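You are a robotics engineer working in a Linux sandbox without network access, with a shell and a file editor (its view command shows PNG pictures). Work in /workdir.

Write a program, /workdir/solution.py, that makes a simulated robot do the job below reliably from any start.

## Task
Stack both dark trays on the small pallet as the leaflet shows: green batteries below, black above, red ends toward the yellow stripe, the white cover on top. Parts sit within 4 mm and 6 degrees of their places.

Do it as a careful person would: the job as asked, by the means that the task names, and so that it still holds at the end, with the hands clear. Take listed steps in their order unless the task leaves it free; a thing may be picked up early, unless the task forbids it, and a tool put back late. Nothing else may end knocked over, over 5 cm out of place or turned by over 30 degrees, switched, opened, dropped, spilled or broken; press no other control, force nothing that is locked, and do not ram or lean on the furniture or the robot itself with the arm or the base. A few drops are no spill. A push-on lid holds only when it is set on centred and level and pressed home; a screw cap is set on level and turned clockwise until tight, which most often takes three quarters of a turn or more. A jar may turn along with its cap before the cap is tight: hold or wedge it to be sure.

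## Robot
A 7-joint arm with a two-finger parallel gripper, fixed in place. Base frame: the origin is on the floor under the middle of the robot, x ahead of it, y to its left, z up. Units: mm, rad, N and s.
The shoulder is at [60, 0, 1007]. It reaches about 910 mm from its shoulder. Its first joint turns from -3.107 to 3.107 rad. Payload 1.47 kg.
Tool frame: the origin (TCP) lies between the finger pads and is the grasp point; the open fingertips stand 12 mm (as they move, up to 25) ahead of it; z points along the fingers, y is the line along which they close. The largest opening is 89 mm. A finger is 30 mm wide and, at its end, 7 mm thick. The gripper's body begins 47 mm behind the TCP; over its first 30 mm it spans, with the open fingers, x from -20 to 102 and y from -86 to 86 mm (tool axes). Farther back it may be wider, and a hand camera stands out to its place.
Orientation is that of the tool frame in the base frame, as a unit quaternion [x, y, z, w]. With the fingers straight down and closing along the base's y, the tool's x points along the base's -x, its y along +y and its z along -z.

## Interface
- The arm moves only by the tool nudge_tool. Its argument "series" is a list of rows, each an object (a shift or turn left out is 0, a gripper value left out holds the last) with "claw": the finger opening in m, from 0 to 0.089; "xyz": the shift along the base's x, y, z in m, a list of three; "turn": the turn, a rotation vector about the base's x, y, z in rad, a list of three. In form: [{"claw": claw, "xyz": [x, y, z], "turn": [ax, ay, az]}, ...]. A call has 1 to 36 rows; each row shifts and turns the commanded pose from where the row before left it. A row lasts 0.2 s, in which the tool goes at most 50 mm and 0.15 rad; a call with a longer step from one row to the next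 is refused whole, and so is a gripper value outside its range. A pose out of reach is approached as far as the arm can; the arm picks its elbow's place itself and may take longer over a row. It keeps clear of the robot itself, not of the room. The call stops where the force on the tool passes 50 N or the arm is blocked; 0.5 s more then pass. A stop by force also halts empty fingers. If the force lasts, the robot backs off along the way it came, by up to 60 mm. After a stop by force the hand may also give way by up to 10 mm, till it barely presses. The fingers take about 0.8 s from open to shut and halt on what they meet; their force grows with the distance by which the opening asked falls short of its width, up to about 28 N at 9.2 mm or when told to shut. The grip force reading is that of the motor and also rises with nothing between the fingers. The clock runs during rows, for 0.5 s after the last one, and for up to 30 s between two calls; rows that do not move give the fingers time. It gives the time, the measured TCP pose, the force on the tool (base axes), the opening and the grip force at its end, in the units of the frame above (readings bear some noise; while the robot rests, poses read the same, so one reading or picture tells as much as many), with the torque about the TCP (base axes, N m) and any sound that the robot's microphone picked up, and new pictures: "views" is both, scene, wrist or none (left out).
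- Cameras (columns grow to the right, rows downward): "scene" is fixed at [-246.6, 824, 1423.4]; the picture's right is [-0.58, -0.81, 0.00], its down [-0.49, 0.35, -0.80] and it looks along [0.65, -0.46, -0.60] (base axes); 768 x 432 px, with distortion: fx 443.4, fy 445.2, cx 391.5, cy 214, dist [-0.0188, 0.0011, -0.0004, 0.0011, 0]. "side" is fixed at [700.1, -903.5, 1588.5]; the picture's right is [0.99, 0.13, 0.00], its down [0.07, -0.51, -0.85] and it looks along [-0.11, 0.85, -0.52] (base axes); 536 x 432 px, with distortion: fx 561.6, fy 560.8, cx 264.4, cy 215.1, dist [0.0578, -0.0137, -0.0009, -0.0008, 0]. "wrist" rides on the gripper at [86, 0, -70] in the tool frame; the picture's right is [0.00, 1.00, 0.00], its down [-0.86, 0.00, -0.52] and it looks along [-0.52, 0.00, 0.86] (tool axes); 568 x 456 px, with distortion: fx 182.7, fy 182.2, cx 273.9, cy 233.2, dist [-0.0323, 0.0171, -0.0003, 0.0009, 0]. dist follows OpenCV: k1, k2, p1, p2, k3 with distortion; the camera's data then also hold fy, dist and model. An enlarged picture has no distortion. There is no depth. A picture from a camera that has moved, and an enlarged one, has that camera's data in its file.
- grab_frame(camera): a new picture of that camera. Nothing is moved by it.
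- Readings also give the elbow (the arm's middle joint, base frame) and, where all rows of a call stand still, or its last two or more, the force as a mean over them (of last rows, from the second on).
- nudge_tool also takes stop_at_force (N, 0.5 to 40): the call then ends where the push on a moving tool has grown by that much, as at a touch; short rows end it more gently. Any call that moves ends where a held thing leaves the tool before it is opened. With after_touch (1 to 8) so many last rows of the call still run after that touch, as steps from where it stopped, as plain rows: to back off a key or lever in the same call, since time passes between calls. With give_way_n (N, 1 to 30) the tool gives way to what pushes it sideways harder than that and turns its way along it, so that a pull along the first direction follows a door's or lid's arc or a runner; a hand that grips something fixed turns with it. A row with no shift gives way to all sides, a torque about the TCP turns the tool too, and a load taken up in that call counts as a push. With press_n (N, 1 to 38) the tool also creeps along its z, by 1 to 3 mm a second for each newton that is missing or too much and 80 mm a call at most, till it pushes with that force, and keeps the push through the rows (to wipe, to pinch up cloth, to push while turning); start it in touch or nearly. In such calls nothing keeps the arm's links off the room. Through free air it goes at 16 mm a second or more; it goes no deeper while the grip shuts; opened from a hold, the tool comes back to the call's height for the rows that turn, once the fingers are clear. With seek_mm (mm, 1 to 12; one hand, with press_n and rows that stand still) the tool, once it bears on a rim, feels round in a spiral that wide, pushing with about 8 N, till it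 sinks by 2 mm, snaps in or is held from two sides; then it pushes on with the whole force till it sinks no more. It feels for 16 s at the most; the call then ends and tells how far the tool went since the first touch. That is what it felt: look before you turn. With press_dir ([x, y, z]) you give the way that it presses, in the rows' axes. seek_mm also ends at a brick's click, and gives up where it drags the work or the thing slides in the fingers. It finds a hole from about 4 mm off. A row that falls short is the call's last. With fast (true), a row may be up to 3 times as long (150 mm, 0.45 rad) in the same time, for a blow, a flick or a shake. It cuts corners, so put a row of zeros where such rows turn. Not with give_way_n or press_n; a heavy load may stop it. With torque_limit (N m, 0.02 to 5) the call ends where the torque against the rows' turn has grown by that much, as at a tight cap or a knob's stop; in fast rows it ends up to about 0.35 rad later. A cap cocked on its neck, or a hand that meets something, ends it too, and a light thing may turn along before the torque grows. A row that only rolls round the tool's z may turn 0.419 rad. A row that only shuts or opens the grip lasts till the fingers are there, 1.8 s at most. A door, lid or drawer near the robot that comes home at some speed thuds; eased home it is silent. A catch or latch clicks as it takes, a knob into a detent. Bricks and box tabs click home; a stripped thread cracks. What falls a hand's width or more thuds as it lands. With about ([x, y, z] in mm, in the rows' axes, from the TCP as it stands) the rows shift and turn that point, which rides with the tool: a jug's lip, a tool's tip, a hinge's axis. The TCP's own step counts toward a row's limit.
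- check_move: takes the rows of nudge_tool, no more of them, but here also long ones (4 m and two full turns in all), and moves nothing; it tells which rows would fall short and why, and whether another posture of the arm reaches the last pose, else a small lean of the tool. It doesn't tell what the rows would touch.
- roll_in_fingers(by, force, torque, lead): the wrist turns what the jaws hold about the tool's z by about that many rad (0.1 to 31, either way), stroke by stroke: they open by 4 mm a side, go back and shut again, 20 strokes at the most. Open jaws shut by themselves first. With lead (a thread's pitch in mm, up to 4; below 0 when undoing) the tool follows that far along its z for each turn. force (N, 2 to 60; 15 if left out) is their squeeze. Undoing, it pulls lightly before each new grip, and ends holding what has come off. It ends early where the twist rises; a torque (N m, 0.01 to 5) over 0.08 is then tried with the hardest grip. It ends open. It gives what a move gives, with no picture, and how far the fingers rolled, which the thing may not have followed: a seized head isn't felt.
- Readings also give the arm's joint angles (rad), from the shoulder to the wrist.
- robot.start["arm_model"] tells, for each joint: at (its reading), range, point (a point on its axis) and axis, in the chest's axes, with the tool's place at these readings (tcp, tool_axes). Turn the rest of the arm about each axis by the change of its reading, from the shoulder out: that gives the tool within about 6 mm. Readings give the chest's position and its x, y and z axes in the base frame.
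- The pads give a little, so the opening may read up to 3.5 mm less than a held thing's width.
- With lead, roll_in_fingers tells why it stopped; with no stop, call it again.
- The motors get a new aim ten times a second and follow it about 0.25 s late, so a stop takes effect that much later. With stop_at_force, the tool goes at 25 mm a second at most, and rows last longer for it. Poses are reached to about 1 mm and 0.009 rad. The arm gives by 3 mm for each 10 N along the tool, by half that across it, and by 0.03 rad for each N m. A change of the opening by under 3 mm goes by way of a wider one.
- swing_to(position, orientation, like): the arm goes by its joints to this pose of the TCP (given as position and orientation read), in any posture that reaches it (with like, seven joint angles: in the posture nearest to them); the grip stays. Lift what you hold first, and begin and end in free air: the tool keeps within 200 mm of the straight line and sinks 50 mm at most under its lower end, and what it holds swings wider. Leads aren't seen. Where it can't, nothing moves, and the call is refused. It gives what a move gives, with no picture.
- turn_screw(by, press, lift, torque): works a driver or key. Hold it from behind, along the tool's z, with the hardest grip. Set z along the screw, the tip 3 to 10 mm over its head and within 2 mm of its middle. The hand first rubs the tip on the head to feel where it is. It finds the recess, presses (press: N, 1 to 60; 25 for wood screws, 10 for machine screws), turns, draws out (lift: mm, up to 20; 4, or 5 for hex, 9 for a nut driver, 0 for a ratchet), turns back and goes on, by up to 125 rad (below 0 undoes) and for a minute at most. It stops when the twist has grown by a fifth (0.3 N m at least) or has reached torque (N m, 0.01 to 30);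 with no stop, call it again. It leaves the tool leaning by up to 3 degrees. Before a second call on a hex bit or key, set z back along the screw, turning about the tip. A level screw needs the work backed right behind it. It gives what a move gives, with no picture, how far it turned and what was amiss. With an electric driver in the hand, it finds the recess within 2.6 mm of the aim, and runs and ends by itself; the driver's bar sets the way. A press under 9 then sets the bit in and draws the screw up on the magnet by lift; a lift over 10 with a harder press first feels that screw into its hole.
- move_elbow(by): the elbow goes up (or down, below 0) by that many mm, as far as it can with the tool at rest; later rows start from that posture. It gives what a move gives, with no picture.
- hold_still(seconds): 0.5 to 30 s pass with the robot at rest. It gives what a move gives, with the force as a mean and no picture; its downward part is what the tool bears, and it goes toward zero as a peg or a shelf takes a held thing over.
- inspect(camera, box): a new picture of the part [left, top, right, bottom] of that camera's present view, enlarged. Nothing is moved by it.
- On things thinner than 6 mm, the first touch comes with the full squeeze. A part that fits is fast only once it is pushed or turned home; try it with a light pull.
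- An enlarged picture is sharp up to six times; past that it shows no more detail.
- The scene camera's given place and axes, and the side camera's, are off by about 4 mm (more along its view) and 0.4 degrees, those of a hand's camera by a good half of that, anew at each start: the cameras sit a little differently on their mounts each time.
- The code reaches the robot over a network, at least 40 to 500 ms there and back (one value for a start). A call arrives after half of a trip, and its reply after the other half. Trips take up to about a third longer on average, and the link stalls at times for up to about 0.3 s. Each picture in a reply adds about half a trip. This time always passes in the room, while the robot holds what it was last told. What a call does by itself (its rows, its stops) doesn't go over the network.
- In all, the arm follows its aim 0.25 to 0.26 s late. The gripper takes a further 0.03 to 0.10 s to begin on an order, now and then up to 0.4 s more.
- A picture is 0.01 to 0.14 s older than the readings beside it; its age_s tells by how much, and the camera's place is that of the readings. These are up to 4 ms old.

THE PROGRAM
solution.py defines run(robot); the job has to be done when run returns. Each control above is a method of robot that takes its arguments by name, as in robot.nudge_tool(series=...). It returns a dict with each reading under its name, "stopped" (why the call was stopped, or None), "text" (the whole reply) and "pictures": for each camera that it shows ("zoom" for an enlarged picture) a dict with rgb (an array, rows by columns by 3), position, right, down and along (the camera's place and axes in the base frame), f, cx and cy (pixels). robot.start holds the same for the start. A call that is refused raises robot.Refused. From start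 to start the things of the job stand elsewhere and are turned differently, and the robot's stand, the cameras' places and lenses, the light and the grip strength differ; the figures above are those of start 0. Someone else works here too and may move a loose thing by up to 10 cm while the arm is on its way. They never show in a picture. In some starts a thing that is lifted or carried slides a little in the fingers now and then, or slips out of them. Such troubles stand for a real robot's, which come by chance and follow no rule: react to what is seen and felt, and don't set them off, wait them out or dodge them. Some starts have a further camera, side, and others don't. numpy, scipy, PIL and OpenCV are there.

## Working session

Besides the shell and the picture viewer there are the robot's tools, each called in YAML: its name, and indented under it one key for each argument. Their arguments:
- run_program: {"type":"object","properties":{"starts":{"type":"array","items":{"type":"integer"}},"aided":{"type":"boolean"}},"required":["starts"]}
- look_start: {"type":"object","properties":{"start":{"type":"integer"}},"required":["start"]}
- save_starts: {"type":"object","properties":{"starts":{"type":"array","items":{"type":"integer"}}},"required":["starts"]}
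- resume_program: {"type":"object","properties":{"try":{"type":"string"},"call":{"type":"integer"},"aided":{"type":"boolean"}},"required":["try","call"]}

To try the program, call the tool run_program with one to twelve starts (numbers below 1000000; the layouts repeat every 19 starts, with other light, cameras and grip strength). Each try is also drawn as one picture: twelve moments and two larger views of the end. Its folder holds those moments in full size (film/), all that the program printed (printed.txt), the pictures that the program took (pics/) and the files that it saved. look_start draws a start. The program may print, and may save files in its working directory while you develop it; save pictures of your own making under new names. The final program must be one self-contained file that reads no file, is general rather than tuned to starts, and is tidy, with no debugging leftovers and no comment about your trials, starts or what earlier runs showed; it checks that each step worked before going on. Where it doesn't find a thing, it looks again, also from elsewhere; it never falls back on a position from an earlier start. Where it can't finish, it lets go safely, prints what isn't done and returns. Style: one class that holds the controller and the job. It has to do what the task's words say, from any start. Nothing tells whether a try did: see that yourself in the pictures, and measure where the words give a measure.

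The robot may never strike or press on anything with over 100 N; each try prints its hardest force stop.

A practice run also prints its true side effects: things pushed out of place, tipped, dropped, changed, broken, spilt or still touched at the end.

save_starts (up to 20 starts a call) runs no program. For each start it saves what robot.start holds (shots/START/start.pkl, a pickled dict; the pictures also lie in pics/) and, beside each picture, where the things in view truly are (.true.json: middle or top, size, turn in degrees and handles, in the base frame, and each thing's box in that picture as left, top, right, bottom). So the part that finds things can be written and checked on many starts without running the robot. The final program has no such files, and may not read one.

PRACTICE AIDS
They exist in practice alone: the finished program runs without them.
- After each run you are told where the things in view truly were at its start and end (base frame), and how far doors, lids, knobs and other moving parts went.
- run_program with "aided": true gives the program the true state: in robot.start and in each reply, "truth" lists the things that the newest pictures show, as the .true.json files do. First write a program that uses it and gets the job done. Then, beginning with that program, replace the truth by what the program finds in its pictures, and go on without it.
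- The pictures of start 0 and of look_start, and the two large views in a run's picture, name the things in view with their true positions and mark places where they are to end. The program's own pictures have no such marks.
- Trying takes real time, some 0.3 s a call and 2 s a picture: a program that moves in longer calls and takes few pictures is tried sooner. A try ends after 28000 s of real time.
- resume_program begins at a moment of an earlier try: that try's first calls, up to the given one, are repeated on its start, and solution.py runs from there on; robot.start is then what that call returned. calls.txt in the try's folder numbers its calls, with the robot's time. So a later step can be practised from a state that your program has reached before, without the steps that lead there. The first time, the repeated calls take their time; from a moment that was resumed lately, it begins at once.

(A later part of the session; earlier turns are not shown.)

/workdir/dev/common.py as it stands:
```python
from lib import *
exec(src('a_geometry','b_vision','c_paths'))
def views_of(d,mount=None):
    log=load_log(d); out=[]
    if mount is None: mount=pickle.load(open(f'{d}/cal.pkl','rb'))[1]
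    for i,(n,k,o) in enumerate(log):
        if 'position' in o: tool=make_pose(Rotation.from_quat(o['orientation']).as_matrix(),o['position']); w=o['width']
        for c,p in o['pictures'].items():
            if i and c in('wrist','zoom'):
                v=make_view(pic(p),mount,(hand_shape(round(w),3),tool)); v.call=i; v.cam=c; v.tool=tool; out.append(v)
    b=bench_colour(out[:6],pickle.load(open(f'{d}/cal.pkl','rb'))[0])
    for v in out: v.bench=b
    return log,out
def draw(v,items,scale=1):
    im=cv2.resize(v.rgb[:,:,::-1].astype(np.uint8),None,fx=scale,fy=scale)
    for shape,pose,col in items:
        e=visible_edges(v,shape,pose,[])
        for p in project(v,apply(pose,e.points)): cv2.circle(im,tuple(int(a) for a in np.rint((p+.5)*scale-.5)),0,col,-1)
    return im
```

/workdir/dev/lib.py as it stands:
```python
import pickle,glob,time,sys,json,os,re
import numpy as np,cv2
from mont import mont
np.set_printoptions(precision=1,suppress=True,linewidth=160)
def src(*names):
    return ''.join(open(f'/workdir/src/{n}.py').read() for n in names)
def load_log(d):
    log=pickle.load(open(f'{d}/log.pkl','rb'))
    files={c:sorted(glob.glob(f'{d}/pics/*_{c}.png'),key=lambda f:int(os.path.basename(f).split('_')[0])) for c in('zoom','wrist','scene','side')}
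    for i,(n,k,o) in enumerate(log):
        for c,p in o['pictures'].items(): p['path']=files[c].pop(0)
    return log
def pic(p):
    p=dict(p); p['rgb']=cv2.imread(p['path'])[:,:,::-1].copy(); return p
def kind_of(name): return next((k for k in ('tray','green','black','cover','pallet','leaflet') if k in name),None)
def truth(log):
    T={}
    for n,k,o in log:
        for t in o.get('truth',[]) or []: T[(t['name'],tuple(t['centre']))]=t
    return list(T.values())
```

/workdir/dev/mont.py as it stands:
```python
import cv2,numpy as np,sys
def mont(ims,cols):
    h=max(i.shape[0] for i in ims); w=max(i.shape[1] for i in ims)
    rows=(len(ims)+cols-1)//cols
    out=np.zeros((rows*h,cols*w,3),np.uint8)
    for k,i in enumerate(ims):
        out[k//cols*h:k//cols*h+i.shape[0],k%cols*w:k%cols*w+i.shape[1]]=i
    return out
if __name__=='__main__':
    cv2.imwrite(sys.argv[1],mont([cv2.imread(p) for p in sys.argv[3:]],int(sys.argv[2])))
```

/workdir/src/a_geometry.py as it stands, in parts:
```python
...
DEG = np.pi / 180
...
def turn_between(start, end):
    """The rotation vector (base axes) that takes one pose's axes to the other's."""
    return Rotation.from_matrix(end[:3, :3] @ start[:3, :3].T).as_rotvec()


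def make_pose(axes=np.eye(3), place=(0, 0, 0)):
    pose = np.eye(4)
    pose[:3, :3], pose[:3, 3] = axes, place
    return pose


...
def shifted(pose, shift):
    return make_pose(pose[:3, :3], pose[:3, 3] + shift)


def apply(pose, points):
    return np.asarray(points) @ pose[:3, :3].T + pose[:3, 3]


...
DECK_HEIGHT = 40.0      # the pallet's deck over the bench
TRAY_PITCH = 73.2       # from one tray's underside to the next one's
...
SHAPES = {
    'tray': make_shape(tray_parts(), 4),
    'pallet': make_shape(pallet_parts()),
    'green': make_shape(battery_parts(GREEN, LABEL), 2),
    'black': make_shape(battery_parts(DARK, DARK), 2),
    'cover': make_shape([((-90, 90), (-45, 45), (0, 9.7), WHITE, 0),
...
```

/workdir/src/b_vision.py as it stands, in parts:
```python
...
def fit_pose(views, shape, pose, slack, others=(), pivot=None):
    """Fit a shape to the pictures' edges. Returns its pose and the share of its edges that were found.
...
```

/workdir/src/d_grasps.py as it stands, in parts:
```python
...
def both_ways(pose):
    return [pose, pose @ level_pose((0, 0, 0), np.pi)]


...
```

View /workdir/runs/011_start4/film.png

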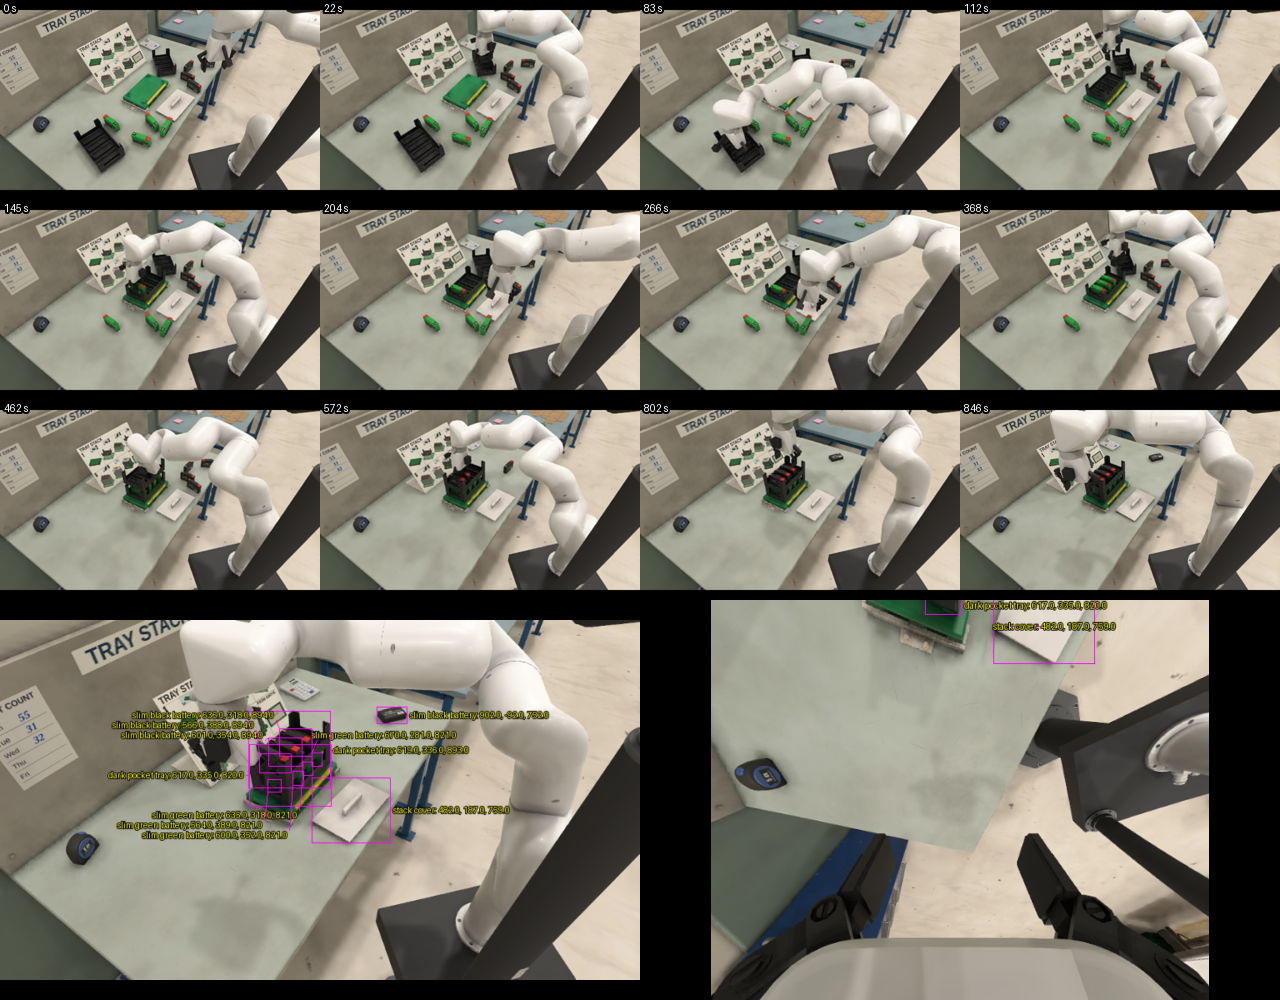

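```bash
cd /workdir && sed -n 1,75p runs/011_start3/trace.txt | cut -c1-220; grep -h SEATED runs/011_start*/trace.txt | awk '{$1="";$2="";print}' | head -70
```

```text
[3 6s] measure#1 pallet sup 0.96 [475.1 479.6 740.6] yaw -45.1 up [ -0.  -0. 100.] d [-7.6  7.2  0.6] r [ 0.  -0.  -0.4] 
[13 28s] pallet [477.8 477.5 740.2] yaw -45.0 up [  0.   0. 100.] mount [ 3.3 -0.5 -0.8] [ 1.   1.4 -1. ] bench [138.7 139.6 128.3] 740.207941737674
[15 34s] leaflet ['[704.1 554.8 740.2] yaw -43.1 up [31.  33.1 89.1]']
[23 50s] survey cover [331.7 348.4 739.4] 133 q1.98 | black [561.   52.3 740.3] -28 q1.85 | black [532.3 187.6 740.3] -126 q1.80 | black [686.   46.2 740.3] 126 q1.71 | black [565.3 278.  740.1] 142 q1.68 | green [199.9 
[23 50s] plan none 0
[23 50s] plan tray [316.6 735.7 738.8] cost 2.9 w 83.3 open 89.0 tip [ 0.   0.  19.8] z [  0.   34.2 -94. ] twists 33 -4 (0.7s)
[25 66s] plan tray [314.9 735.  739.1] cost 2.9 w 83.3 open 89.0 tip [ 0.   0.  19.8] z [  0.   34.2 -94. ] twists 34 -4 (0.2s)
[29 73s] measure#2 tray sup 0.75 [315.5 734.7 739. ] yaw 14.3 up [ -0.  -0. 100.] d [ 0.6 -0.3 -0.1] r [0.  0.  0.1] 
[30 76s] settled d [-0.3 -0.7 -0.1] r [ 0.4 -0.1 -0.3]
[32 80s] shut 82.8 24.4 F [-0.3, 0.3, -0.4]
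[36 89s] measure#3 tray sup 0.67 [477.1 475.5 800.5] yaw -45.4 up [ -1.3  -0.9 100. ] d [-2.1  0.8 -0.8] r [-0.3  0.3  0. ] Fz -2.2 w 82.8
[36 89s] measure#4 tray sup 0.63 [476.8 475.8 799.1] yaw -45.4 up [ -0.5  -1.8 100. ] d [-2.5  0.4  0.6] r [0.3 0.3 0.3] Fz -2.2 w 82.8
[36 89s] measure#5 tray sup 0.67 [476.8 475.8 799.1] yaw -45.4 up [ -0.4  -1.7 100. ] d [-2.5  0.4  0.5] r [0.4 0.3 0.3] Fz -2.2 w 82.8
[37 92s] settled d [-0.4  0.6  0.3] r [0.1 0.2 0. ]
[38 95s] follow 12 touch d [1.  0.1 6.8] r [ 0.1 -0.2 -0. ] F [-0.9, 0.1, -1.4] stopped in row 11: the force on the tool changed by as much as was asked; the commanded pose now lies on the row's line, as far along as the
[39 97s] follow 5 touch d [0.5 0.  6.7] r [-0.  -0.2 -0. ] F [0.3, -0.2, -2.7] stopped in row 4: the force on the tool changed by as much as was asked; the commanded pose now lies on the row's line, as far along as the t
[39 97s] creep touch d [0.5 0.  6.7] r [-0.  -0.2 -0. ]
[46 106s] measure#6 tray sup 0.52 [479.5 479.3 779.8] yaw -45.0 up [ -1.6  -1.6 100. ] d [1.  1.8 0.8] r [ 0.9 -0.7  0.1] 
[46 106s] SEATED tray d [-0.1  2.4 -0.5] r [ 1.3 -0.   0. ]
[46 106s] plan none 0
[46 106s] plan green [147.2 505.4 740.1] cost 1.8 w 25.0 open 39.0 tip [ 0.  0. 26.] z [   0.    0. -100.] twists -40 -10 (3.4s)
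[48 114s] plan green [145.9 504.8 740. ] cost 1.8 w 25.0 open 39.0 tip [ 0.  0. 26.] z [   0.    0. -100.] twists -41 -10 (0.5s)
[52 120s] measure#7 green sup 0.92 [145.6 504.6 739.9] yaw 40.3 up [ -0.   0. 100.] d [-0.3 -0.2 -0.1] r [-0.  -0.   0.5] 
[56 126s] settled d [1.5 0.2 0.8] r [ 0.1 -0.2  0. ]
[58 131s] shut 24.8 23.9 F [0.0, 0.5, 0.4]
[62 143s] measure#8 green sup 0.93 [427.5 532.1 820.7] yaw 44.9 up [  0.2   0.8 100. ] d [ 0.6  0.3 -1.1] r [-0.1 -0.4  0.1] Fz -3.5 w 24.8
[62 143s] measure#9 green sup 0.87 [427.4 532.2 820.8] yaw 44.9 up [  0.6   0.6 100. ] d [ 0.6  0.1 -1.3] r [ 0.1 -0.4  0.1] Fz -3.5 w 24.8
[62 143s] measure#10 green sup 0.88 [427.4 532.2 820.8] yaw 44.9 up [  0.6   0.6 100. ] d [ 0.6  0.2 -1.3] r [ 0.1 -0.4  0.1] Fz -3.5 w 24.8
[64 146s] settled d [-0.3  0.  -0.5] r [ 0.2 -0.2 -0.1]
[65 148s] follow 15 touch d [ 1.2 -0.8 20.7] r [ 0.  -0.2 -0. ] F [-0.6, -1.4, -2.2] stopped in row 7: the force on the tool changed by as much as was asked; the commanded pose now lies on the row's line, as far along as
[66 150s] follow 12 touch d [ 1.1 -0.8 20.3] r [ 0.1 -0.3 -0. ] F [-1.1, 0.3, -3.3] stopped in row 4: the force on the tool changed by as much as was asked; the commanded pose now lies on the row's line, as far along as 
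[66 150s] creep touch d [ 1.1 -0.8 20.3] r [ 0.1 -0.3 -0. ]
[68 151s] measure#11 green sup 0.92 [427.1 531.3 815.7] yaw 45.0 up [ -0.5   0.2 100. ] d [0.2 0.2 0. ] r [-0.1 -0.1  0. ] Fz -2.9 w 24.8
[68 151s] measure#12 green sup 0.95 [427.3 531.2 815.8] yaw 45.0 up [ -0.8   0.5 100. ] d [ 0.2  0.4 -0. ] r [-0.4 -0.1  0.1] Fz -2.9 w 24.8
[68 151s] measure#13 green sup 0.94 [427.3 531.2 815.8] yaw 45.0 up [ -0.7   0.6 100. ] d [ 0.2  0.4 -0.1] r [-0.4 -0.2  0.1] Fz -2.9 w 24.8
[69 153s] settled d [ 0.1  0.5 -0.1] r [ 0.1  0.1 -0.2]
[70 156s] follow 15 touch d [ 0.2  0.3 19.8] r [ 0.   0.2 -0.2] F [-1.0, -0.9, -3.8] stopped in row 7: the force on the tool changed by as much as was asked; the commanded pose now lies on the row's line, as far along as
[71 157s] follow 11 touch d [ 0.1  0.2 19.6] r [-0.1  0.2  0.3] F [-0.2, -1.3, -3.2] stopped in row 4: the force on the tool changed by as much as was asked; the commanded pose now lies on the row's line, as far along as
[71 157s] creep touch d [ 0.1  0.2 19.6] r [-0.1  0.2  0.3]
[73 159s] measure#14 green sup 0.87 [426.1 531.9 815.9] yaw 45.3 up [ -0.2   0.6 100. ] d [-0.1  0.7 -0. ] r [-0.5 -0.   0.1] Fz -3.6 w 24.8
[73 159s] measure#15 green sup 0.88 [426.1 532.  816. ] yaw 45.2 up [ -0.2   0.6 100. ] d [-0.1  0.7 -0.1] r [-0.5 -0.1  0.1] Fz -3.6 w 24.8
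[73 159s] measure#16 green sup 0.89 [426.1 531.9 815.9] yaw 45.2 up [ -0.1   0.5 100. ] d [-0.2  0.7 -0. ] r [-0.4 -0.1  0.1] Fz -3.6 w 24.8
[75 162s] settled d [0.3 0.6 0.3] r [-0.   0.1  0.2]
[76 164s] follow 15 touch d [ 0.8 -0.8 19.9] r [-0.2 -0.4  0.2] F [-1.0, -2.3, -2.2] stopped in row 7: the force on the tool changed by as much as was asked; the commanded pose now lies on the row's line, as far along as
[77 166s] follow 11 touch d [ 0.6 -0.4 19.9] r [-0.5 -0.6  0. ] F [0.1, -2.5, -1.4] stopped in row 3: the force on the tool changed by as much as was asked; the commanded pose now lies on the row's line, as far along as 
[77 166s] creep touch d [ 0.6 -0.4 19.9] r [-0.5 -0.6  0. ]
[79 167s] measure#17 green sup 0.90 [425.6 533.1 816.5] yaw 45.2 up [ -0.5   0.5 100. ] d [ 0.3 -0.  -0.1] r [-0.2 -0.  -0.2] Fz -3.7 w 24.8
[79 167s] measure#18 green sup 0.90 [425.6 533.1 816.4] yaw 45.2 up [ -0.5   0.5 100. ] d [ 0.3 -0.  -0.1] r [-0.2  0.  -0.2] Fz -3.7 w 24.8
[79 167s] measure#19 green sup 0.90 [425.6 533.1 816.4] yaw 45.2 up [ -0.5   0.5 100. ] d [ 0.3 -0.1 -0.1] r [-0.1  0.  -0.2] Fz -3.7 w 24.8
[81 171s] settled d [-0.2 -0.  -0.1] r [-0.2  0.   0.1]
[82 174s] follow 15 touch d [-0.4  0.4  9.3] r [0.3 0.2 0.1] F [0.5, 0.3, -2.0] stopped in row 13: the force on the tool changed by as much as was asked; the commanded pose now lies on the row's line, as far along as the
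[83 176s] follow 6 touch d [0.2 0.3 8.9] r [-0.1  0.3  0.1] F [-0.8, 0.1, -1.6] stopped in row 4: the force on the tool changed by as much as was asked; the commanded pose now lies on the row's line, as far along as the 
[83 176s] creep touch d [0.2 0.3 8.9] r [-0.1  0.3  0.1]
[90 185s] measure#20 green sup 0.88 [427.  532.  792.2] yaw 45.2 up [  0.1  -0.2 100. ] d [-0.5  0.6 -1.2] r [ 0.3 -0.2 -0. ] 
[90 185s] SEATED green d [ 0.6  0.2 -0.2] r [0.  0.1 0.1]
[90 185s] plan none 0
[90 185s] plan green [104.2 550.2 740.1] cost 2.1 w 25.0 open 39.0 tip [ 0.  0. 26.] z [   0.    0. -100.] twists -53 -6 (1.5s)
[92 191s] plan green [104.3 550.2 740. ] cost 2.1 w 25.0 open 39.0 tip [ 0.  0. 26.] z [   0.    0. -100.] twists -53 -6 (0.4s)
[96 198s] measure#21 green sup 0.92 [103.7 549.7 739.9] yaw 32.4 up [ -0.   0. 100.] d [-0.6 -0.5 -0.1] r [-0.  -0.   0.4] 
[98 201s] settled d [-0.5  0.2  0.3] r [0.  0.  0.1]
[100 206s] shut 24.7 23.9 F [0.3, -0.8, 0.0]
[104 217s] measure#22 green sup 0.90 [461.6 497.  820.1] yaw 45.3 up [  0.1   1.1 100. ] d [ 0.8  0.8 -1.9] r [-0.6 -0.6  0.1] Fz -2.6 w 24.7
[104 217s] measure#23 green sup 0.89 [461.6 497.  820.5] yaw 45.3 up [  0.3   1.2 100. ] d [ 0.9  0.8 -2.2] r [-0.6 -0.7  0.1] Fz -2.6 w 24.7
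[104 217s] measure#24 green sup 0.81 [467.2 503.5 817.5] yaw 45.2 up [-8.  -8.7 99.3] d [9.4 0.3 0.8] r [0.  6.7 0.1] Fz -2.6 w 24.7
[105 219s] settled d [ 0.6  0.1 -0.4] r [-0.  -0.4 -0.3]
[106 221s] follow 15 touch d [-0.5  1.2 20.7] r [-0.4 -0.2 -0.2] F [-0.7, -1.1, -3.3] stopped in row 6: the force on the tool changed by as much as was asked; the commanded pose now lies on the row's line, as far along a
[107 222s] follow 12 touch d [-0.2  1.2 21. ] r [-0.3 -0.1 -0.2] F [-1.3, -1.9, -1.9] stopped in row 3: the force on the tool changed by as much as was asked; the commanded pose now lies on the row's line, as far along a
[107 222s] creep touch d [-0.2  1.2 21. ] r [-0.3 -0.1 -0.2]
[109 224s] measure#25 green sup 0.87 [462.1 498.5 817. ] yaw 44.9 up [  0.3   0.8 100. ] d [ 0.8  0.2 -0.5] r [-0.1 -0.   0. ] Fz -3.1 w 24.7
[109 224s] measure#26 green sup 0.87 [462.1 498.5 817.1] yaw 44.9 up [  0.2   0.8 100. ] d [ 0.8  0.3 -0.6] r [-0.2 -0.1  0. ] Fz -3.1 w 24.7
[109 224s] measure#27 green sup 0.86 [465.7 502.6 815.1] yaw 44.9 up [-5.  -5.6 99.7] d [ 6.3 -0.1  1.5] r [ 0.3  4.6 -0. ] Fz -3.1 w 24.7
[113 230s] settled d [-0.2  0.2  0.3] r [ 0.1 -0.3  0.3]
[114 232s] follow 15 touch d [-0.   0.1 19.7] r [ 0.1 -0.1  0.2] F [0.5, -1.5, -3.6] stopped in row 6: the force on the tool changed by as much as was asked; the commanded pose now lies on the row's line, as far along as
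[115 233s] follow 11 touch d [ 0.1  0.  19.6] r [-0.   0.1  0.2] F [-1.8, -1.5, -3.0] stopped in row 3: the force on the tool changed by as much as was asked; the commanded pose now lies on the row's line, as far along a
[115 233s] creep touch d [ 0.1  0.  19.6] r [-0.   0.1  0.2]
  SEATED tray d [ 0. 1.5 -1.5] r [ 0.1 0.1 -0. ]
  SEATED green d [-0.7 0.8 -1. ] r [0.2 1.3 0.1]
  SEATED green d [-0.4 0.6 -0.8] r [-0.2 0. 0.2]
  SEATED green d [ 1. 0.9 -1. ] r [ 0.1 -0.1 0. ]
  SEATED green d [-0.4 0.1 -1.1] r [0. 0.7 0.1]
  SEATED tray d [-0.7 0.4 -1.2] r [ 0.1 0.1 -0.1]
  SEATED black d [ 0.5 -0.1 -1.1] r [0.1 0.1 0.5]
  SEATED black d [ 0.6 1.2 -1.1] r [ 0.4 -0.3 0.2]
  SEATED black d [ 1. -0.2 -1. ] r [ 0.3 -0.3 -0. ]
  SEATED black d [ 0.2 -0.4 -0.6] r [-0.4 -0.8 -0.1]
  SEATED cover d [ 0.4 -0. -2.4] r [ 0.5 -0. -0.1]
  SEATED tray d [ 0.7 -1.1 -1.4] r [-0. -0.2 0.1]
  SEATED green d [ 0.2 -0.4 -0.7] r [ 0.1 -0.1 0.2]
  SEATED green d [ 0.2 0.1 -0.6] r [ 0.2 -0. 0. ]
  SEATED green d [ 0.7 1.3 -0.7] r [0.1 0. 0.2]
  SEATED green d [-0.1 1.6 -0.9] r [0.1 0.2 0.1]
  SEATED tray d [-0.2 0.5 -1.4] r [ 0. -0.2 -0. ]
  SEATED black d [-0.1 1.5 -0.2] r [0.8 0.5 0.2]
  SEATED black d [ 0.4 1.2 -0.4] r [ 0.4 -0.3 0.3]
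  SEATED black d [ 0.5 1.6 -0.9] r [0.8 0.2 0.2]
  SEATED black d [-0.7 1.2 -0.5] r [ 0.7 0.6 -0.1]
  SEATED cover d [ 1. 1.2 -1.9] r [ 0.1 -0.1 -0. ]
  SEATED tray d [-0.5 2.2 -1.1] r [ 1.2 0.2 -0.1]
  SEATED green d [-0.4 -0.4 -0.2] r [0.1 0.6 0.1]
  SEATED green d [-0.5 -0.1 -0.4] r [ 0. 0.3 -0.1]
  SEATED green d [ 2. 0.5 -0.6] r [ 0.5 -2.1 0.1]
  SEATED green d [ 0.7 0.9 -0.6] r [ 0.1 -0.7 0.1]
  SEATED tray d [ 0.4 1.3 -1.2] r [ 0.1 0.1 -0.1]
  SEATED black d [ 0.5 -0.1 -0.5] r [ 0. -0. 0.3]
  SEATED black d [-0.3 0.4 -1. ] r [0.3 0. 0.3]
  SEATED black d [ 0. 1.2 -0.1] r [ 0.8 0.3 -0.1]
  SEATED black d [-0.5 0.2 -0.4] r [ 0.1 -0.1 0. ]
  SEATED cover d [-1.4 0.6 -1.7] r [ 0.5 0.1 -0.3]
  SEATED tray d [-0.1 2.4 -0.5] r [ 1.3 -0. 0. ]
  SEATED green d [ 0.6 0.2 -0.2] r [0. 0.1 0.1]
  SEATED green d [-0.2 0.1 -0.4] r [ 0.1 -1.7 0. ]
  SEATED green d [-0.3 -0.4 -0.2] r [ 0.1 0. -0. ]
  SEATED green d [-0.2 -0.2 -0.1] r [ 0. 0.1 -0.2]
  SEATED tray d [-0.3 0.4 -1.2] r [-0.1 0.3 0.2]
  SEATED black d [ 0.3 0.4 -0.4] r [0.6 0.9 0.1]
  SEATED black d [-0.7 0.7 -0.5] r [0.6 0.3 0.1]
  SEATED black d [-0.9 0.9 -0.6] r [0.5 0.4 0.4]
  SEATED black d [0.3 1.6 0.1] r [ 0.6 -0.1 0.1]
  SEATED cover d [-0.4 2. -1.5] r [-0.2 0.1 0.3]
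  SEATED tray d [-0.3 -2.2 -1.5] r [0.9 0.3 0. ]
  SEATED green d [0.9 0.1 0. ] r [ 0.3 -1.7 -0.2]
  SEATED green d [ 0.7 -0.7 -0.1] r [ 0.2 -0. 0.3]
  SEATED green d [-0.9 0.1 -0.1] r [ 0.2 -0. -0.2]
  SEATED green d [0.2 1.7 0. ] r [ 0.2 -0.2 -0.2]
  SEATED tray d [-0.2 0.1 -2.6] r [ 0.4 -0.7 -0. ]
  SEATED black d [1.2 0.7 0.6] r [ 0.8 0.1 -0.5]
  SEATED black d [ 1.5 0. -0.8] r [ 0. -0.9 -0.6]
  SEATED black d [ 1.1 0. -0. ] r [ 0.6 -0.4 0.2]
  SEATED tray d [-0.5 0.9 -1. ] r [-0. 0.1 -0. ]
  SEATED green d [1. 0.1 0.3] r [-0.2 -0.4 -0.2]
  SEATED green d [ 1.3 -0.3 0.3] r [ 0.4 -0.1 -0.1]
  SEATED green d [-0.3 -0.4 -0.5] r [0.4 0.6 0. ]
  SEATED green d [ 1.1 -0.3 0. ] r [ 0.1 -0.2 -0.1]
  SEATED tray d [ 0.1 -2.2 -2.7] r [-2.8 -0.7 -0.7]
  SEATED black d [-0.1 1.4 -0.3] r [0.3 1.2 0.5]
  SEATED black d [ 0.3 1.3 -0.4] r [0.4 0.7 0.1]
  SEATED black d [-0.1 1. -0.8] r [0.3 0.1 0.2]
  SEATED black d [-0. 1.7 -0.4] r [ 0.1 -0.1 0.3]
  SEATED cover d [ 0.3 0.2 -1.2] r [ 0.3 -0.4 -0.2]
```

```bash
cd /workdir && cat > dev/t_fit.py <<'EOF'
from common import *
exec(src('d_grasps'))
def slack(shift, lift, tilt, spin): return np.array([shift, shift, lift, tilt * DEG, tilt * DEG, spin * DEG])
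def load(d):
    log,views=views_of(d); fits=pickle.load(open(f'{d}/fits.pkl','rb')); V={v.call:v for v in views}
    for v in views: v.bench=fits[-1]['bench']
    return log,V,fits
def truth_end(d):
    t=open(f'{d}/../truth.txt').read() if 0 else None
if __name__=='__main__':
    ims=[]
    for d,ns in (('runs/011_start3',(3,6)),):
        log,V,fits=load(d)
        for f in fits:
            if f['n'] in ns:
                for c in f['calls']:
                    p=f'v/f_{len(ims)}.png'; cv2.imwrite(p,draw(V[c],[(SHAPES[f['kind']],f['pose'],(0,255,255))],2)); ims.append(p)
    mont('v/m.png',2,ims) if 0 else os.system('python3 dev/mont.py v/m.png 2 '+' '.join(ims))
EOF
PYTHONPATH=dev python3 dev/t_fit.py; ls runs/011_start3
```

```text
cal.pkl
calls.txt
film
film.png
fits.pkl
locs.pkl
log.pkl
pics
printed.txt
solution.py
trace.txtTraceback (most recent call last):
  File "/workdir/dev/t_fit.py", line 1, in <module>
    from common import *
  File "/workdir/dev/common.py", line 1, in <module>
    from lib import *
  File "/workdir/dev/lib.py", line 2, in <module>
    import numpy as np,cv2
ModuleNotFoundError: No module named 'cv2'
```

View /workdir/v/m.png

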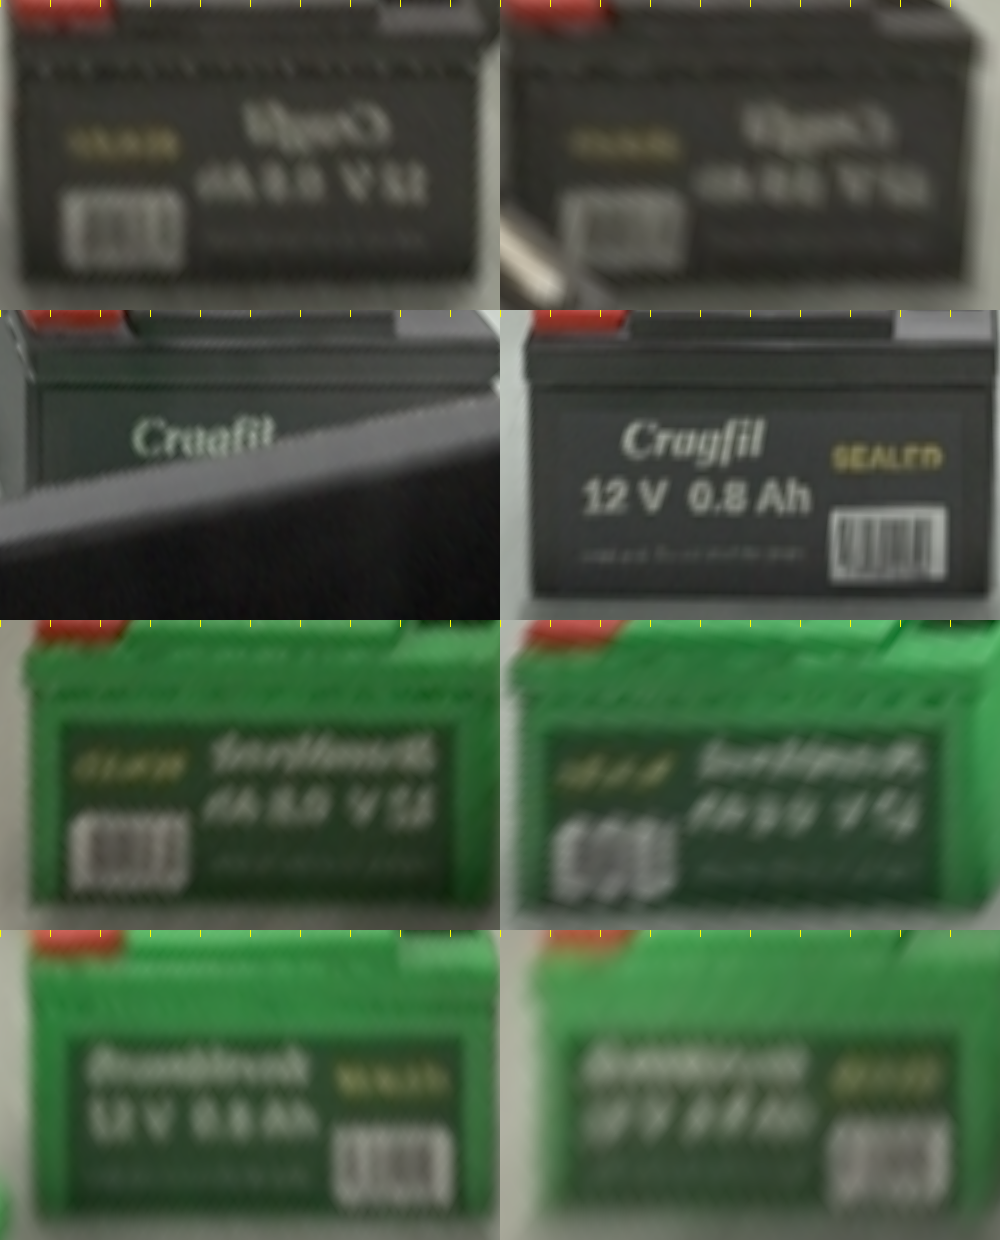

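```bash
cd /workdir && python3 dev/t_fit.py
```

```text
(no output)
```

View /workdir/v/m.png

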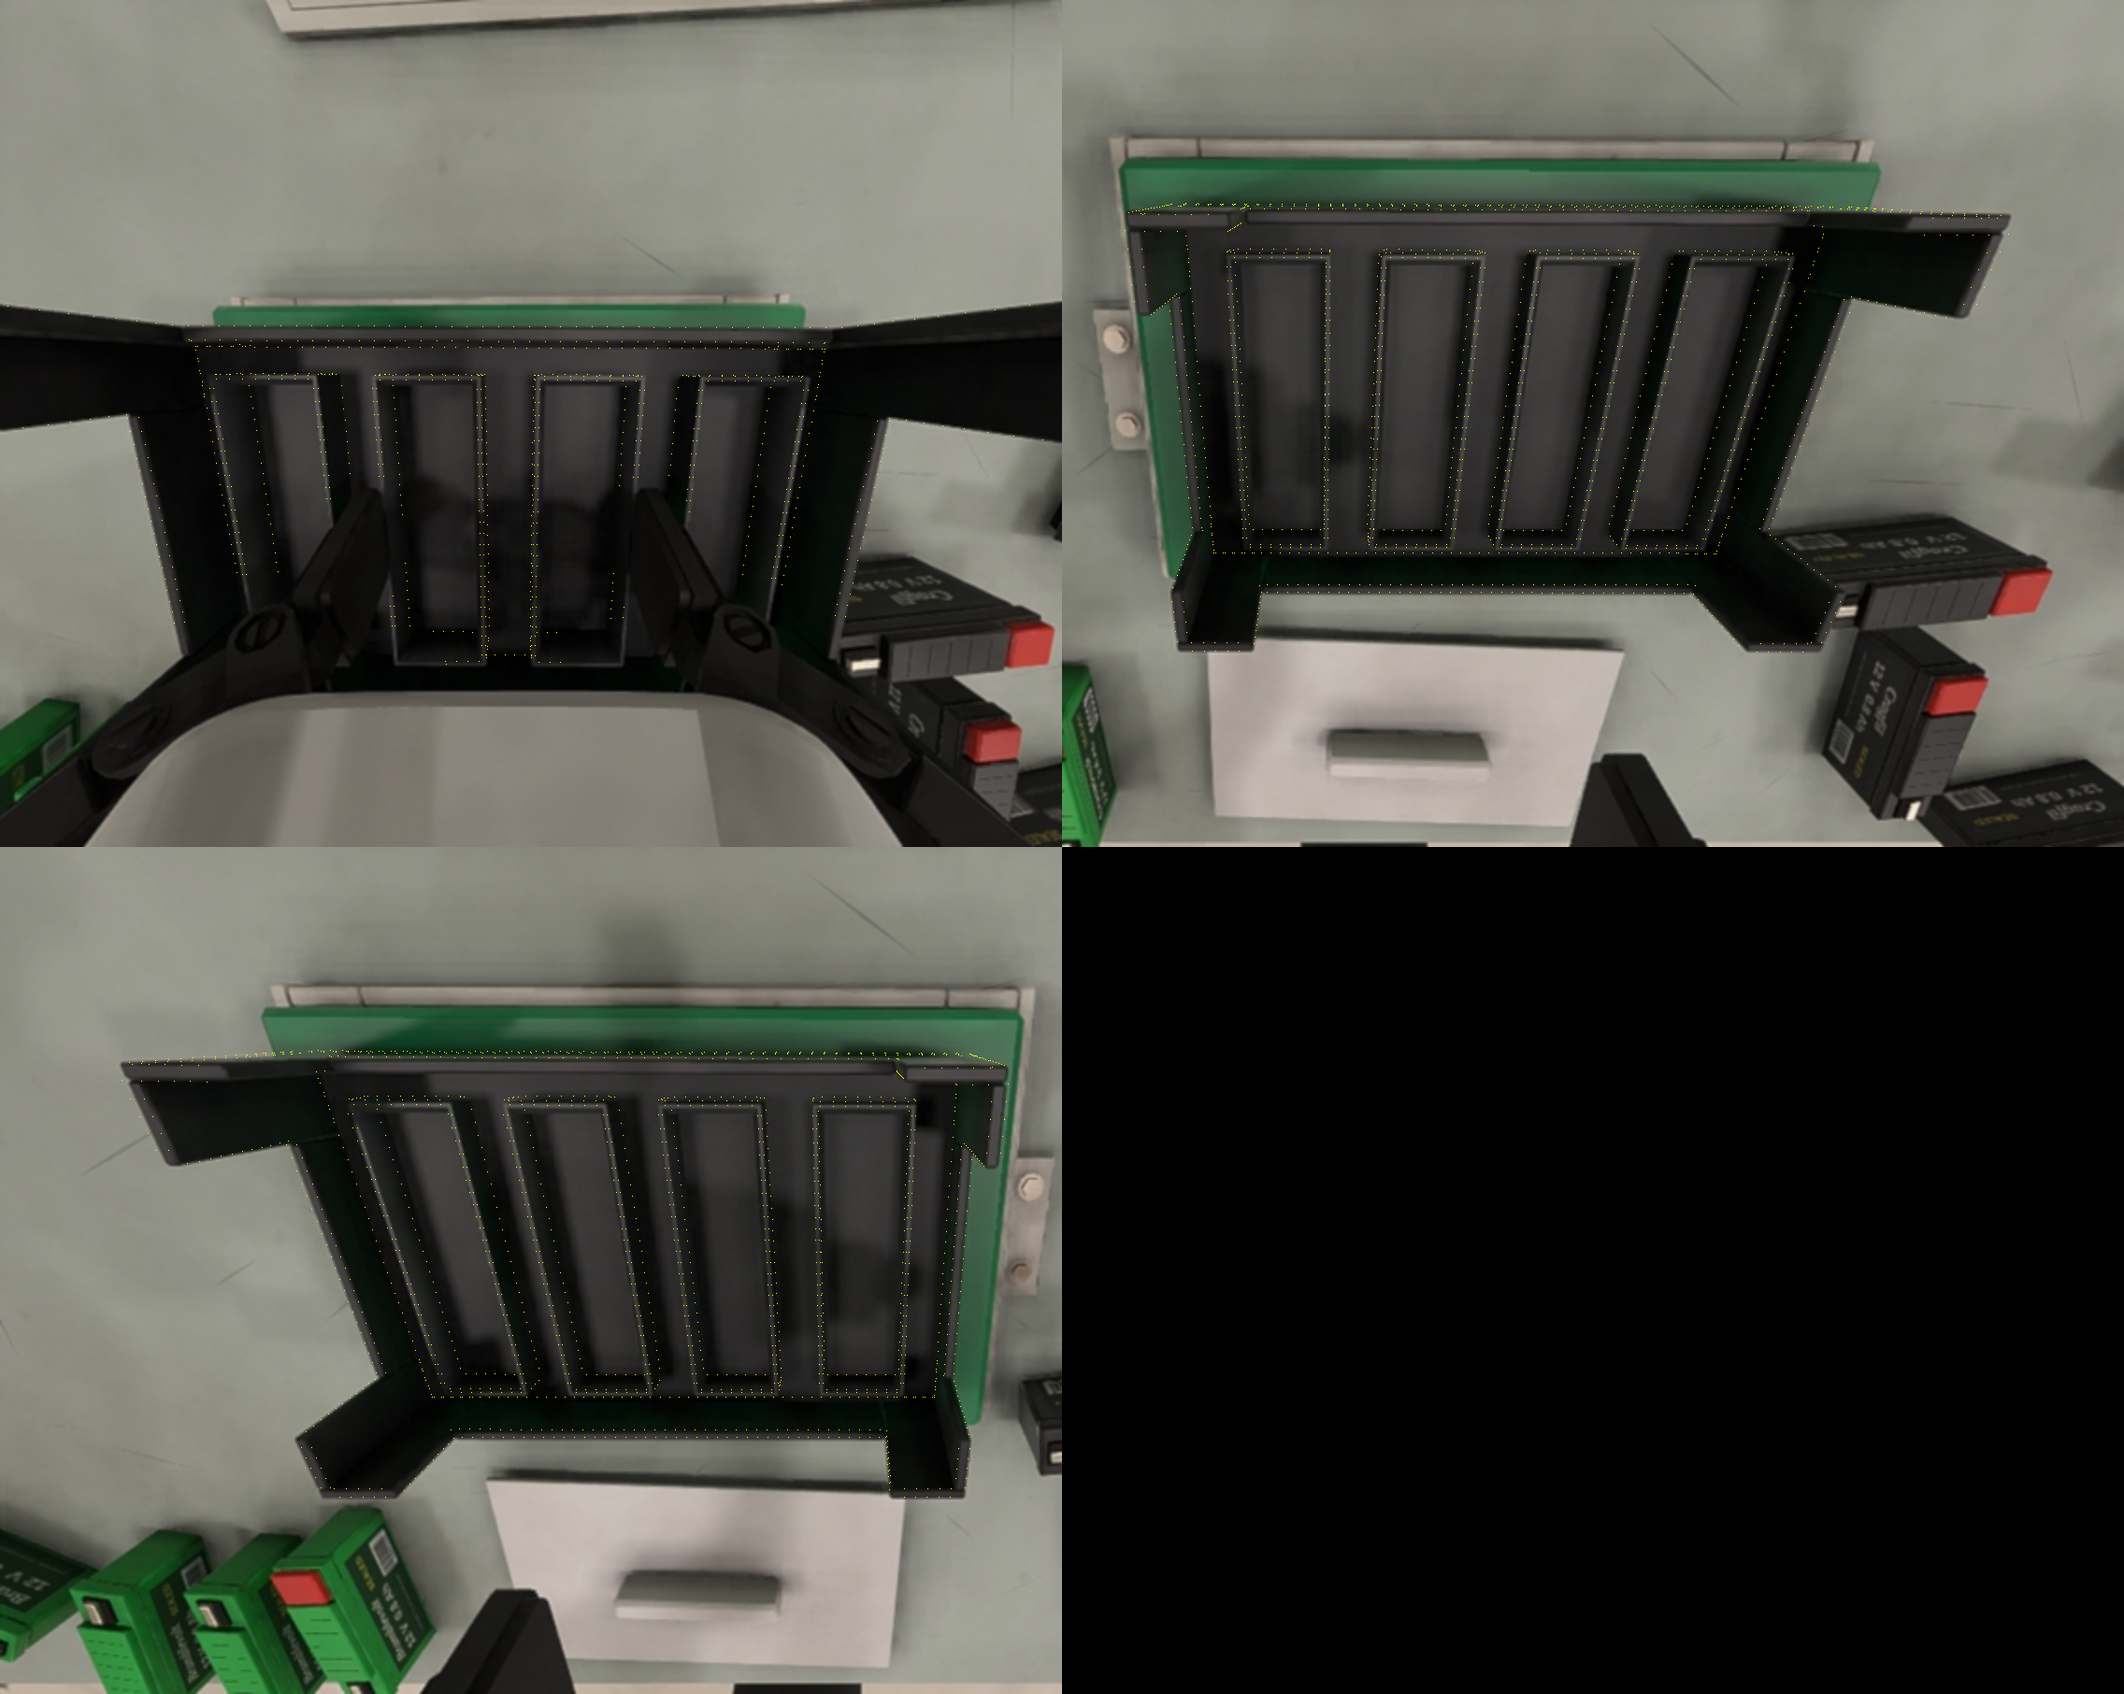

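```bash
cd /workdir && cat > dev/t_chk.py <<'EOF'
from t_fit import *
T={0:([585,373],[584,373],[584,371]),9:([549,337],[549,336],[548,335]),4:([617,335],[619,336]),13:([548,336],[548,336],[549,336]),3:([478,480],[479,479],[479,480]),2:([584,443],[586,444],[584,444])}
for s in T:
    d=f'runs/011_start{s}'; log,V,fits=load(d); P=pickle.load(open(f'{d}/cal.pkl','rb'))[0]
    k=0
    for f in fits:
        if f['kind'] in('tray','cover') and len(f['calls'])==2:
            views=[V[c] for c in f['calls']]; others=[(SHAPES[a],b) for a,b in f['others']]; S=SHAPES[f['kind']]
            goal=min(both_ways(shifted(P,(DECK_HEIGHT+k*TRAY_PITCH)*Z)),key=lambda g:norm(turn_between(g,f['pose'])))
            def mid(p): return apply(p,S.corners.mean(0))
            o=f"{s} {f['kind']} true-pallet {(np.r_[T[s][k],0]-P[:3,3])[:2]@P[:2,:2]} | free {f['support']:.2f} {(mid(f['pose'])-mid(goal))@P[:3,:3]} r{turn_between(goal,f['pose'])@P[:3,:3]/DEG}"
            for sl in (slack(3,1.5,0,2),slack(3,0.01,0,2)):
                p,sup=fit_pose(views,S,goal,sl,others)
                o+=f" | {sup:.2f} {(mid(p)-mid(goal))@P[:3,:3]}"
            p,sup=fit_pose(views,S,p,slack(1,1,.5,.5),others,make_pose(place=mid(p)))
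            o+=f" | {sup:.2f} {(mid(p)-mid(goal))@P[:3,:3]} r{turn_between(goal,p)@P[:3,:3]/DEG}"
            print(o); k+=1
EOF
python3 dev/t_chk.py
```

```text
0 tray true-pallet [-0.9  1.8] | free 0.67 [ 0.1  1.5 -1.5] r[ 0.1  0.1 -0. ] | 0.69 [ 0.   1.4 -1.6] | 0.53 [ 0.1  1.4 -0. ] | 0.68 [ 0.1  1.4 -1.5] r[0.1 0.1 0. ]
0 tray true-pallet [-1.6  1.1] | free 0.70 [-0.6  1.1 -1.2] r[ 0.1  0.1 -0.1] | 0.67 [-0.6  1.1 -1.2] | 0.60 [-0.6  1.4 -0. ] | 0.68 [-0.6  1.1 -1.1] r[ 0.1  0.1 -0.1]
0 cover true-pallet [-0.2 -0.3] | free 0.82 [ 0.1  0.4 -2.4] r[ 0.5 -0.  -0.1] | 0.85 [ 0.2  0.5 -2.1] | 0.50 [-0.2  0.3 -0. ] | 0.83 [ 0.   0.4 -1.9] r[ 0.2 -0.2 -0.1]
9 tray true-pallet [-0.9  2.1] | free 0.59 [-0.5  0.9 -1. ] r[-0.   0.1 -0. ] | 0.60 [-0.5  0.9 -1. ] | 0.55 [-0.5  1.2 -0. ] | 0.61 [-0.5  0.9 -0.9] r[ 0.   0.1 -0. ]
9 tray true-pallet [-0.2  1.4] | free 0.42 [-0.6  0.3 -2.7] r[-2.8 -0.7 -0.7] | 0.39 [-0.7 -0.4 -0.7] | 0.39 [-0.6 -0.8 -0. ] | 0.46 [-0.8 -0.  -0.3] r[-1.1  0.1 -0.6]
9 cover true-pallet [-0.2 -0. ] | free 0.81 [ 0.1 -0.8 -1.2] r[ 0.3 -0.4 -0.2] | 0.79 [ 0.4 -0.6 -1.3] | 0.62 [-0.  -0.9 -0. ] | 0.80 [ 0.2 -0.7 -1.1] r[ 0.2 -0.3 -0.2]
4 tray true-pallet [-0.8 -2.6] | free 0.43 [-0.2 -2.8 -1.5] r[0.9 0.3 0. ] | 0.41 [-0.3 -2.9 -1.5] | 0.42 [-0.5 -1.4 -0. ] | 0.45 [-0.3 -2.3 -1. ] r[0.7 0.  0. ]
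4 tray true-pallet [-0.1 -0.4] | free 0.52 [-0.9 -1.3 -2.6] r[ 0.4 -0.7 -0. ] | 0.52 [-0.7 -1.3 -2.4] | 0.44 [-0.8 -1.5 -0. ] | 0.53 [-0.8 -1.3 -1.9] r[ 0.4 -0.2  0.1]
13 tray true-pallet [-0.1 -0.6] | free 0.68 [ 0.5 -1.1 -1.4] r[-0.  -0.2  0.1] | 0.69 [ 0.6 -1.1 -1.4] | 0.60 [ 0.7 -1.1 -0. ] | 0.70 [ 0.5 -1.1 -1.3] r[-0.  -0.2  0.1]
13 tray true-pallet [-0.1 -0.6] | free 0.74 [ 0.  -0.1 -1.4] r[ 0.  -0.2 -0. ] | 0.74 [ 0.1 -0.1 -1.4] | 0.64 [ 0.2 -0.  -0. ] | 0.74 [ 0.  -0.1 -1.3] r[ 0.  -0.2 -0. ]
13 cover true-pallet [0.7 0.1] | free 0.81 [ 1.1  1.1 -1.9] r[ 0.1 -0.1 -0. ] | 0.80 [ 1.2  1.1 -1.8] | 0.59 [ 0.8  1.2 -0. ] | 0.80 [ 1.   1.1 -1.6] r[ 0.  -0.2 -0. ]
3 tray true-pallet [-1.6  1.9] | free 0.52 [-0.1  1.5 -0.5] r[ 1.3 -0.   0. ] | 0.62 [-0.1  1.  -0.8] | 0.59 [-0.1  1.1 -0. ] | 0.62 [-0.1  1.  -0.7] r[ 0.2 -0.   0.1]
3 tray true-pallet [-0.2  1.9] | free 0.69 [-0.1  1.7 -1.2] r[-0.1  0.3  0.2] | 0.69 [-0.2  1.7 -1.3] | 0.63 [-0.3  1.6 -0. ] | 0.69 [-0.2  1.8 -1.1] r[-0.1  0.2  0.2]
3 cover true-pallet [-0.9  2.6] | free 0.80 [-0.6  2.9 -1.5] r[-0.2  0.1  0.3] | 0.79 [-0.6  2.8 -1.5] | 0.57 [-0.5  2.9 -0. ] | 0.78 [-0.6  2.9 -1.3] r[-0.2  0.1  0.3]
2 tray true-pallet [-0.4  0.5] | free 0.52 [-0.4  1.3 -1.1] r[ 1.2  0.2 -0.1] | 0.60 [-0.5  0.7 -1.2] | 0.48 [-0.5  1.5 -0. ] | 0.59 [-0.4  0.7 -1.1] r[ 0.1  0.1 -0.1]
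2 tray true-pallet [0.3 2.7] | free 0.75 [ 0.2  2.3 -1.2] r[ 0.1  0.1 -0.1] | 0.75 [ 0.1  2.3 -1.2] | 0.68 [ 0.2  2.4 -0. ] | 0.75 [ 0.2  2.3 -1.1] r[ 0.1  0.1 -0.1]
2 cover true-pallet [-1.1  1.3] | free 0.88 [-1.3  1.7 -1.7] r[ 0.5  0.1 -0.3] | 0.84 [-1.3  1.7 -1.4] | 0.68 [-1.6  1.4 -0. ] | 0.85 [-1.4  1.6 -1.3] r[ 0.3 -0.1 -0.3]
```

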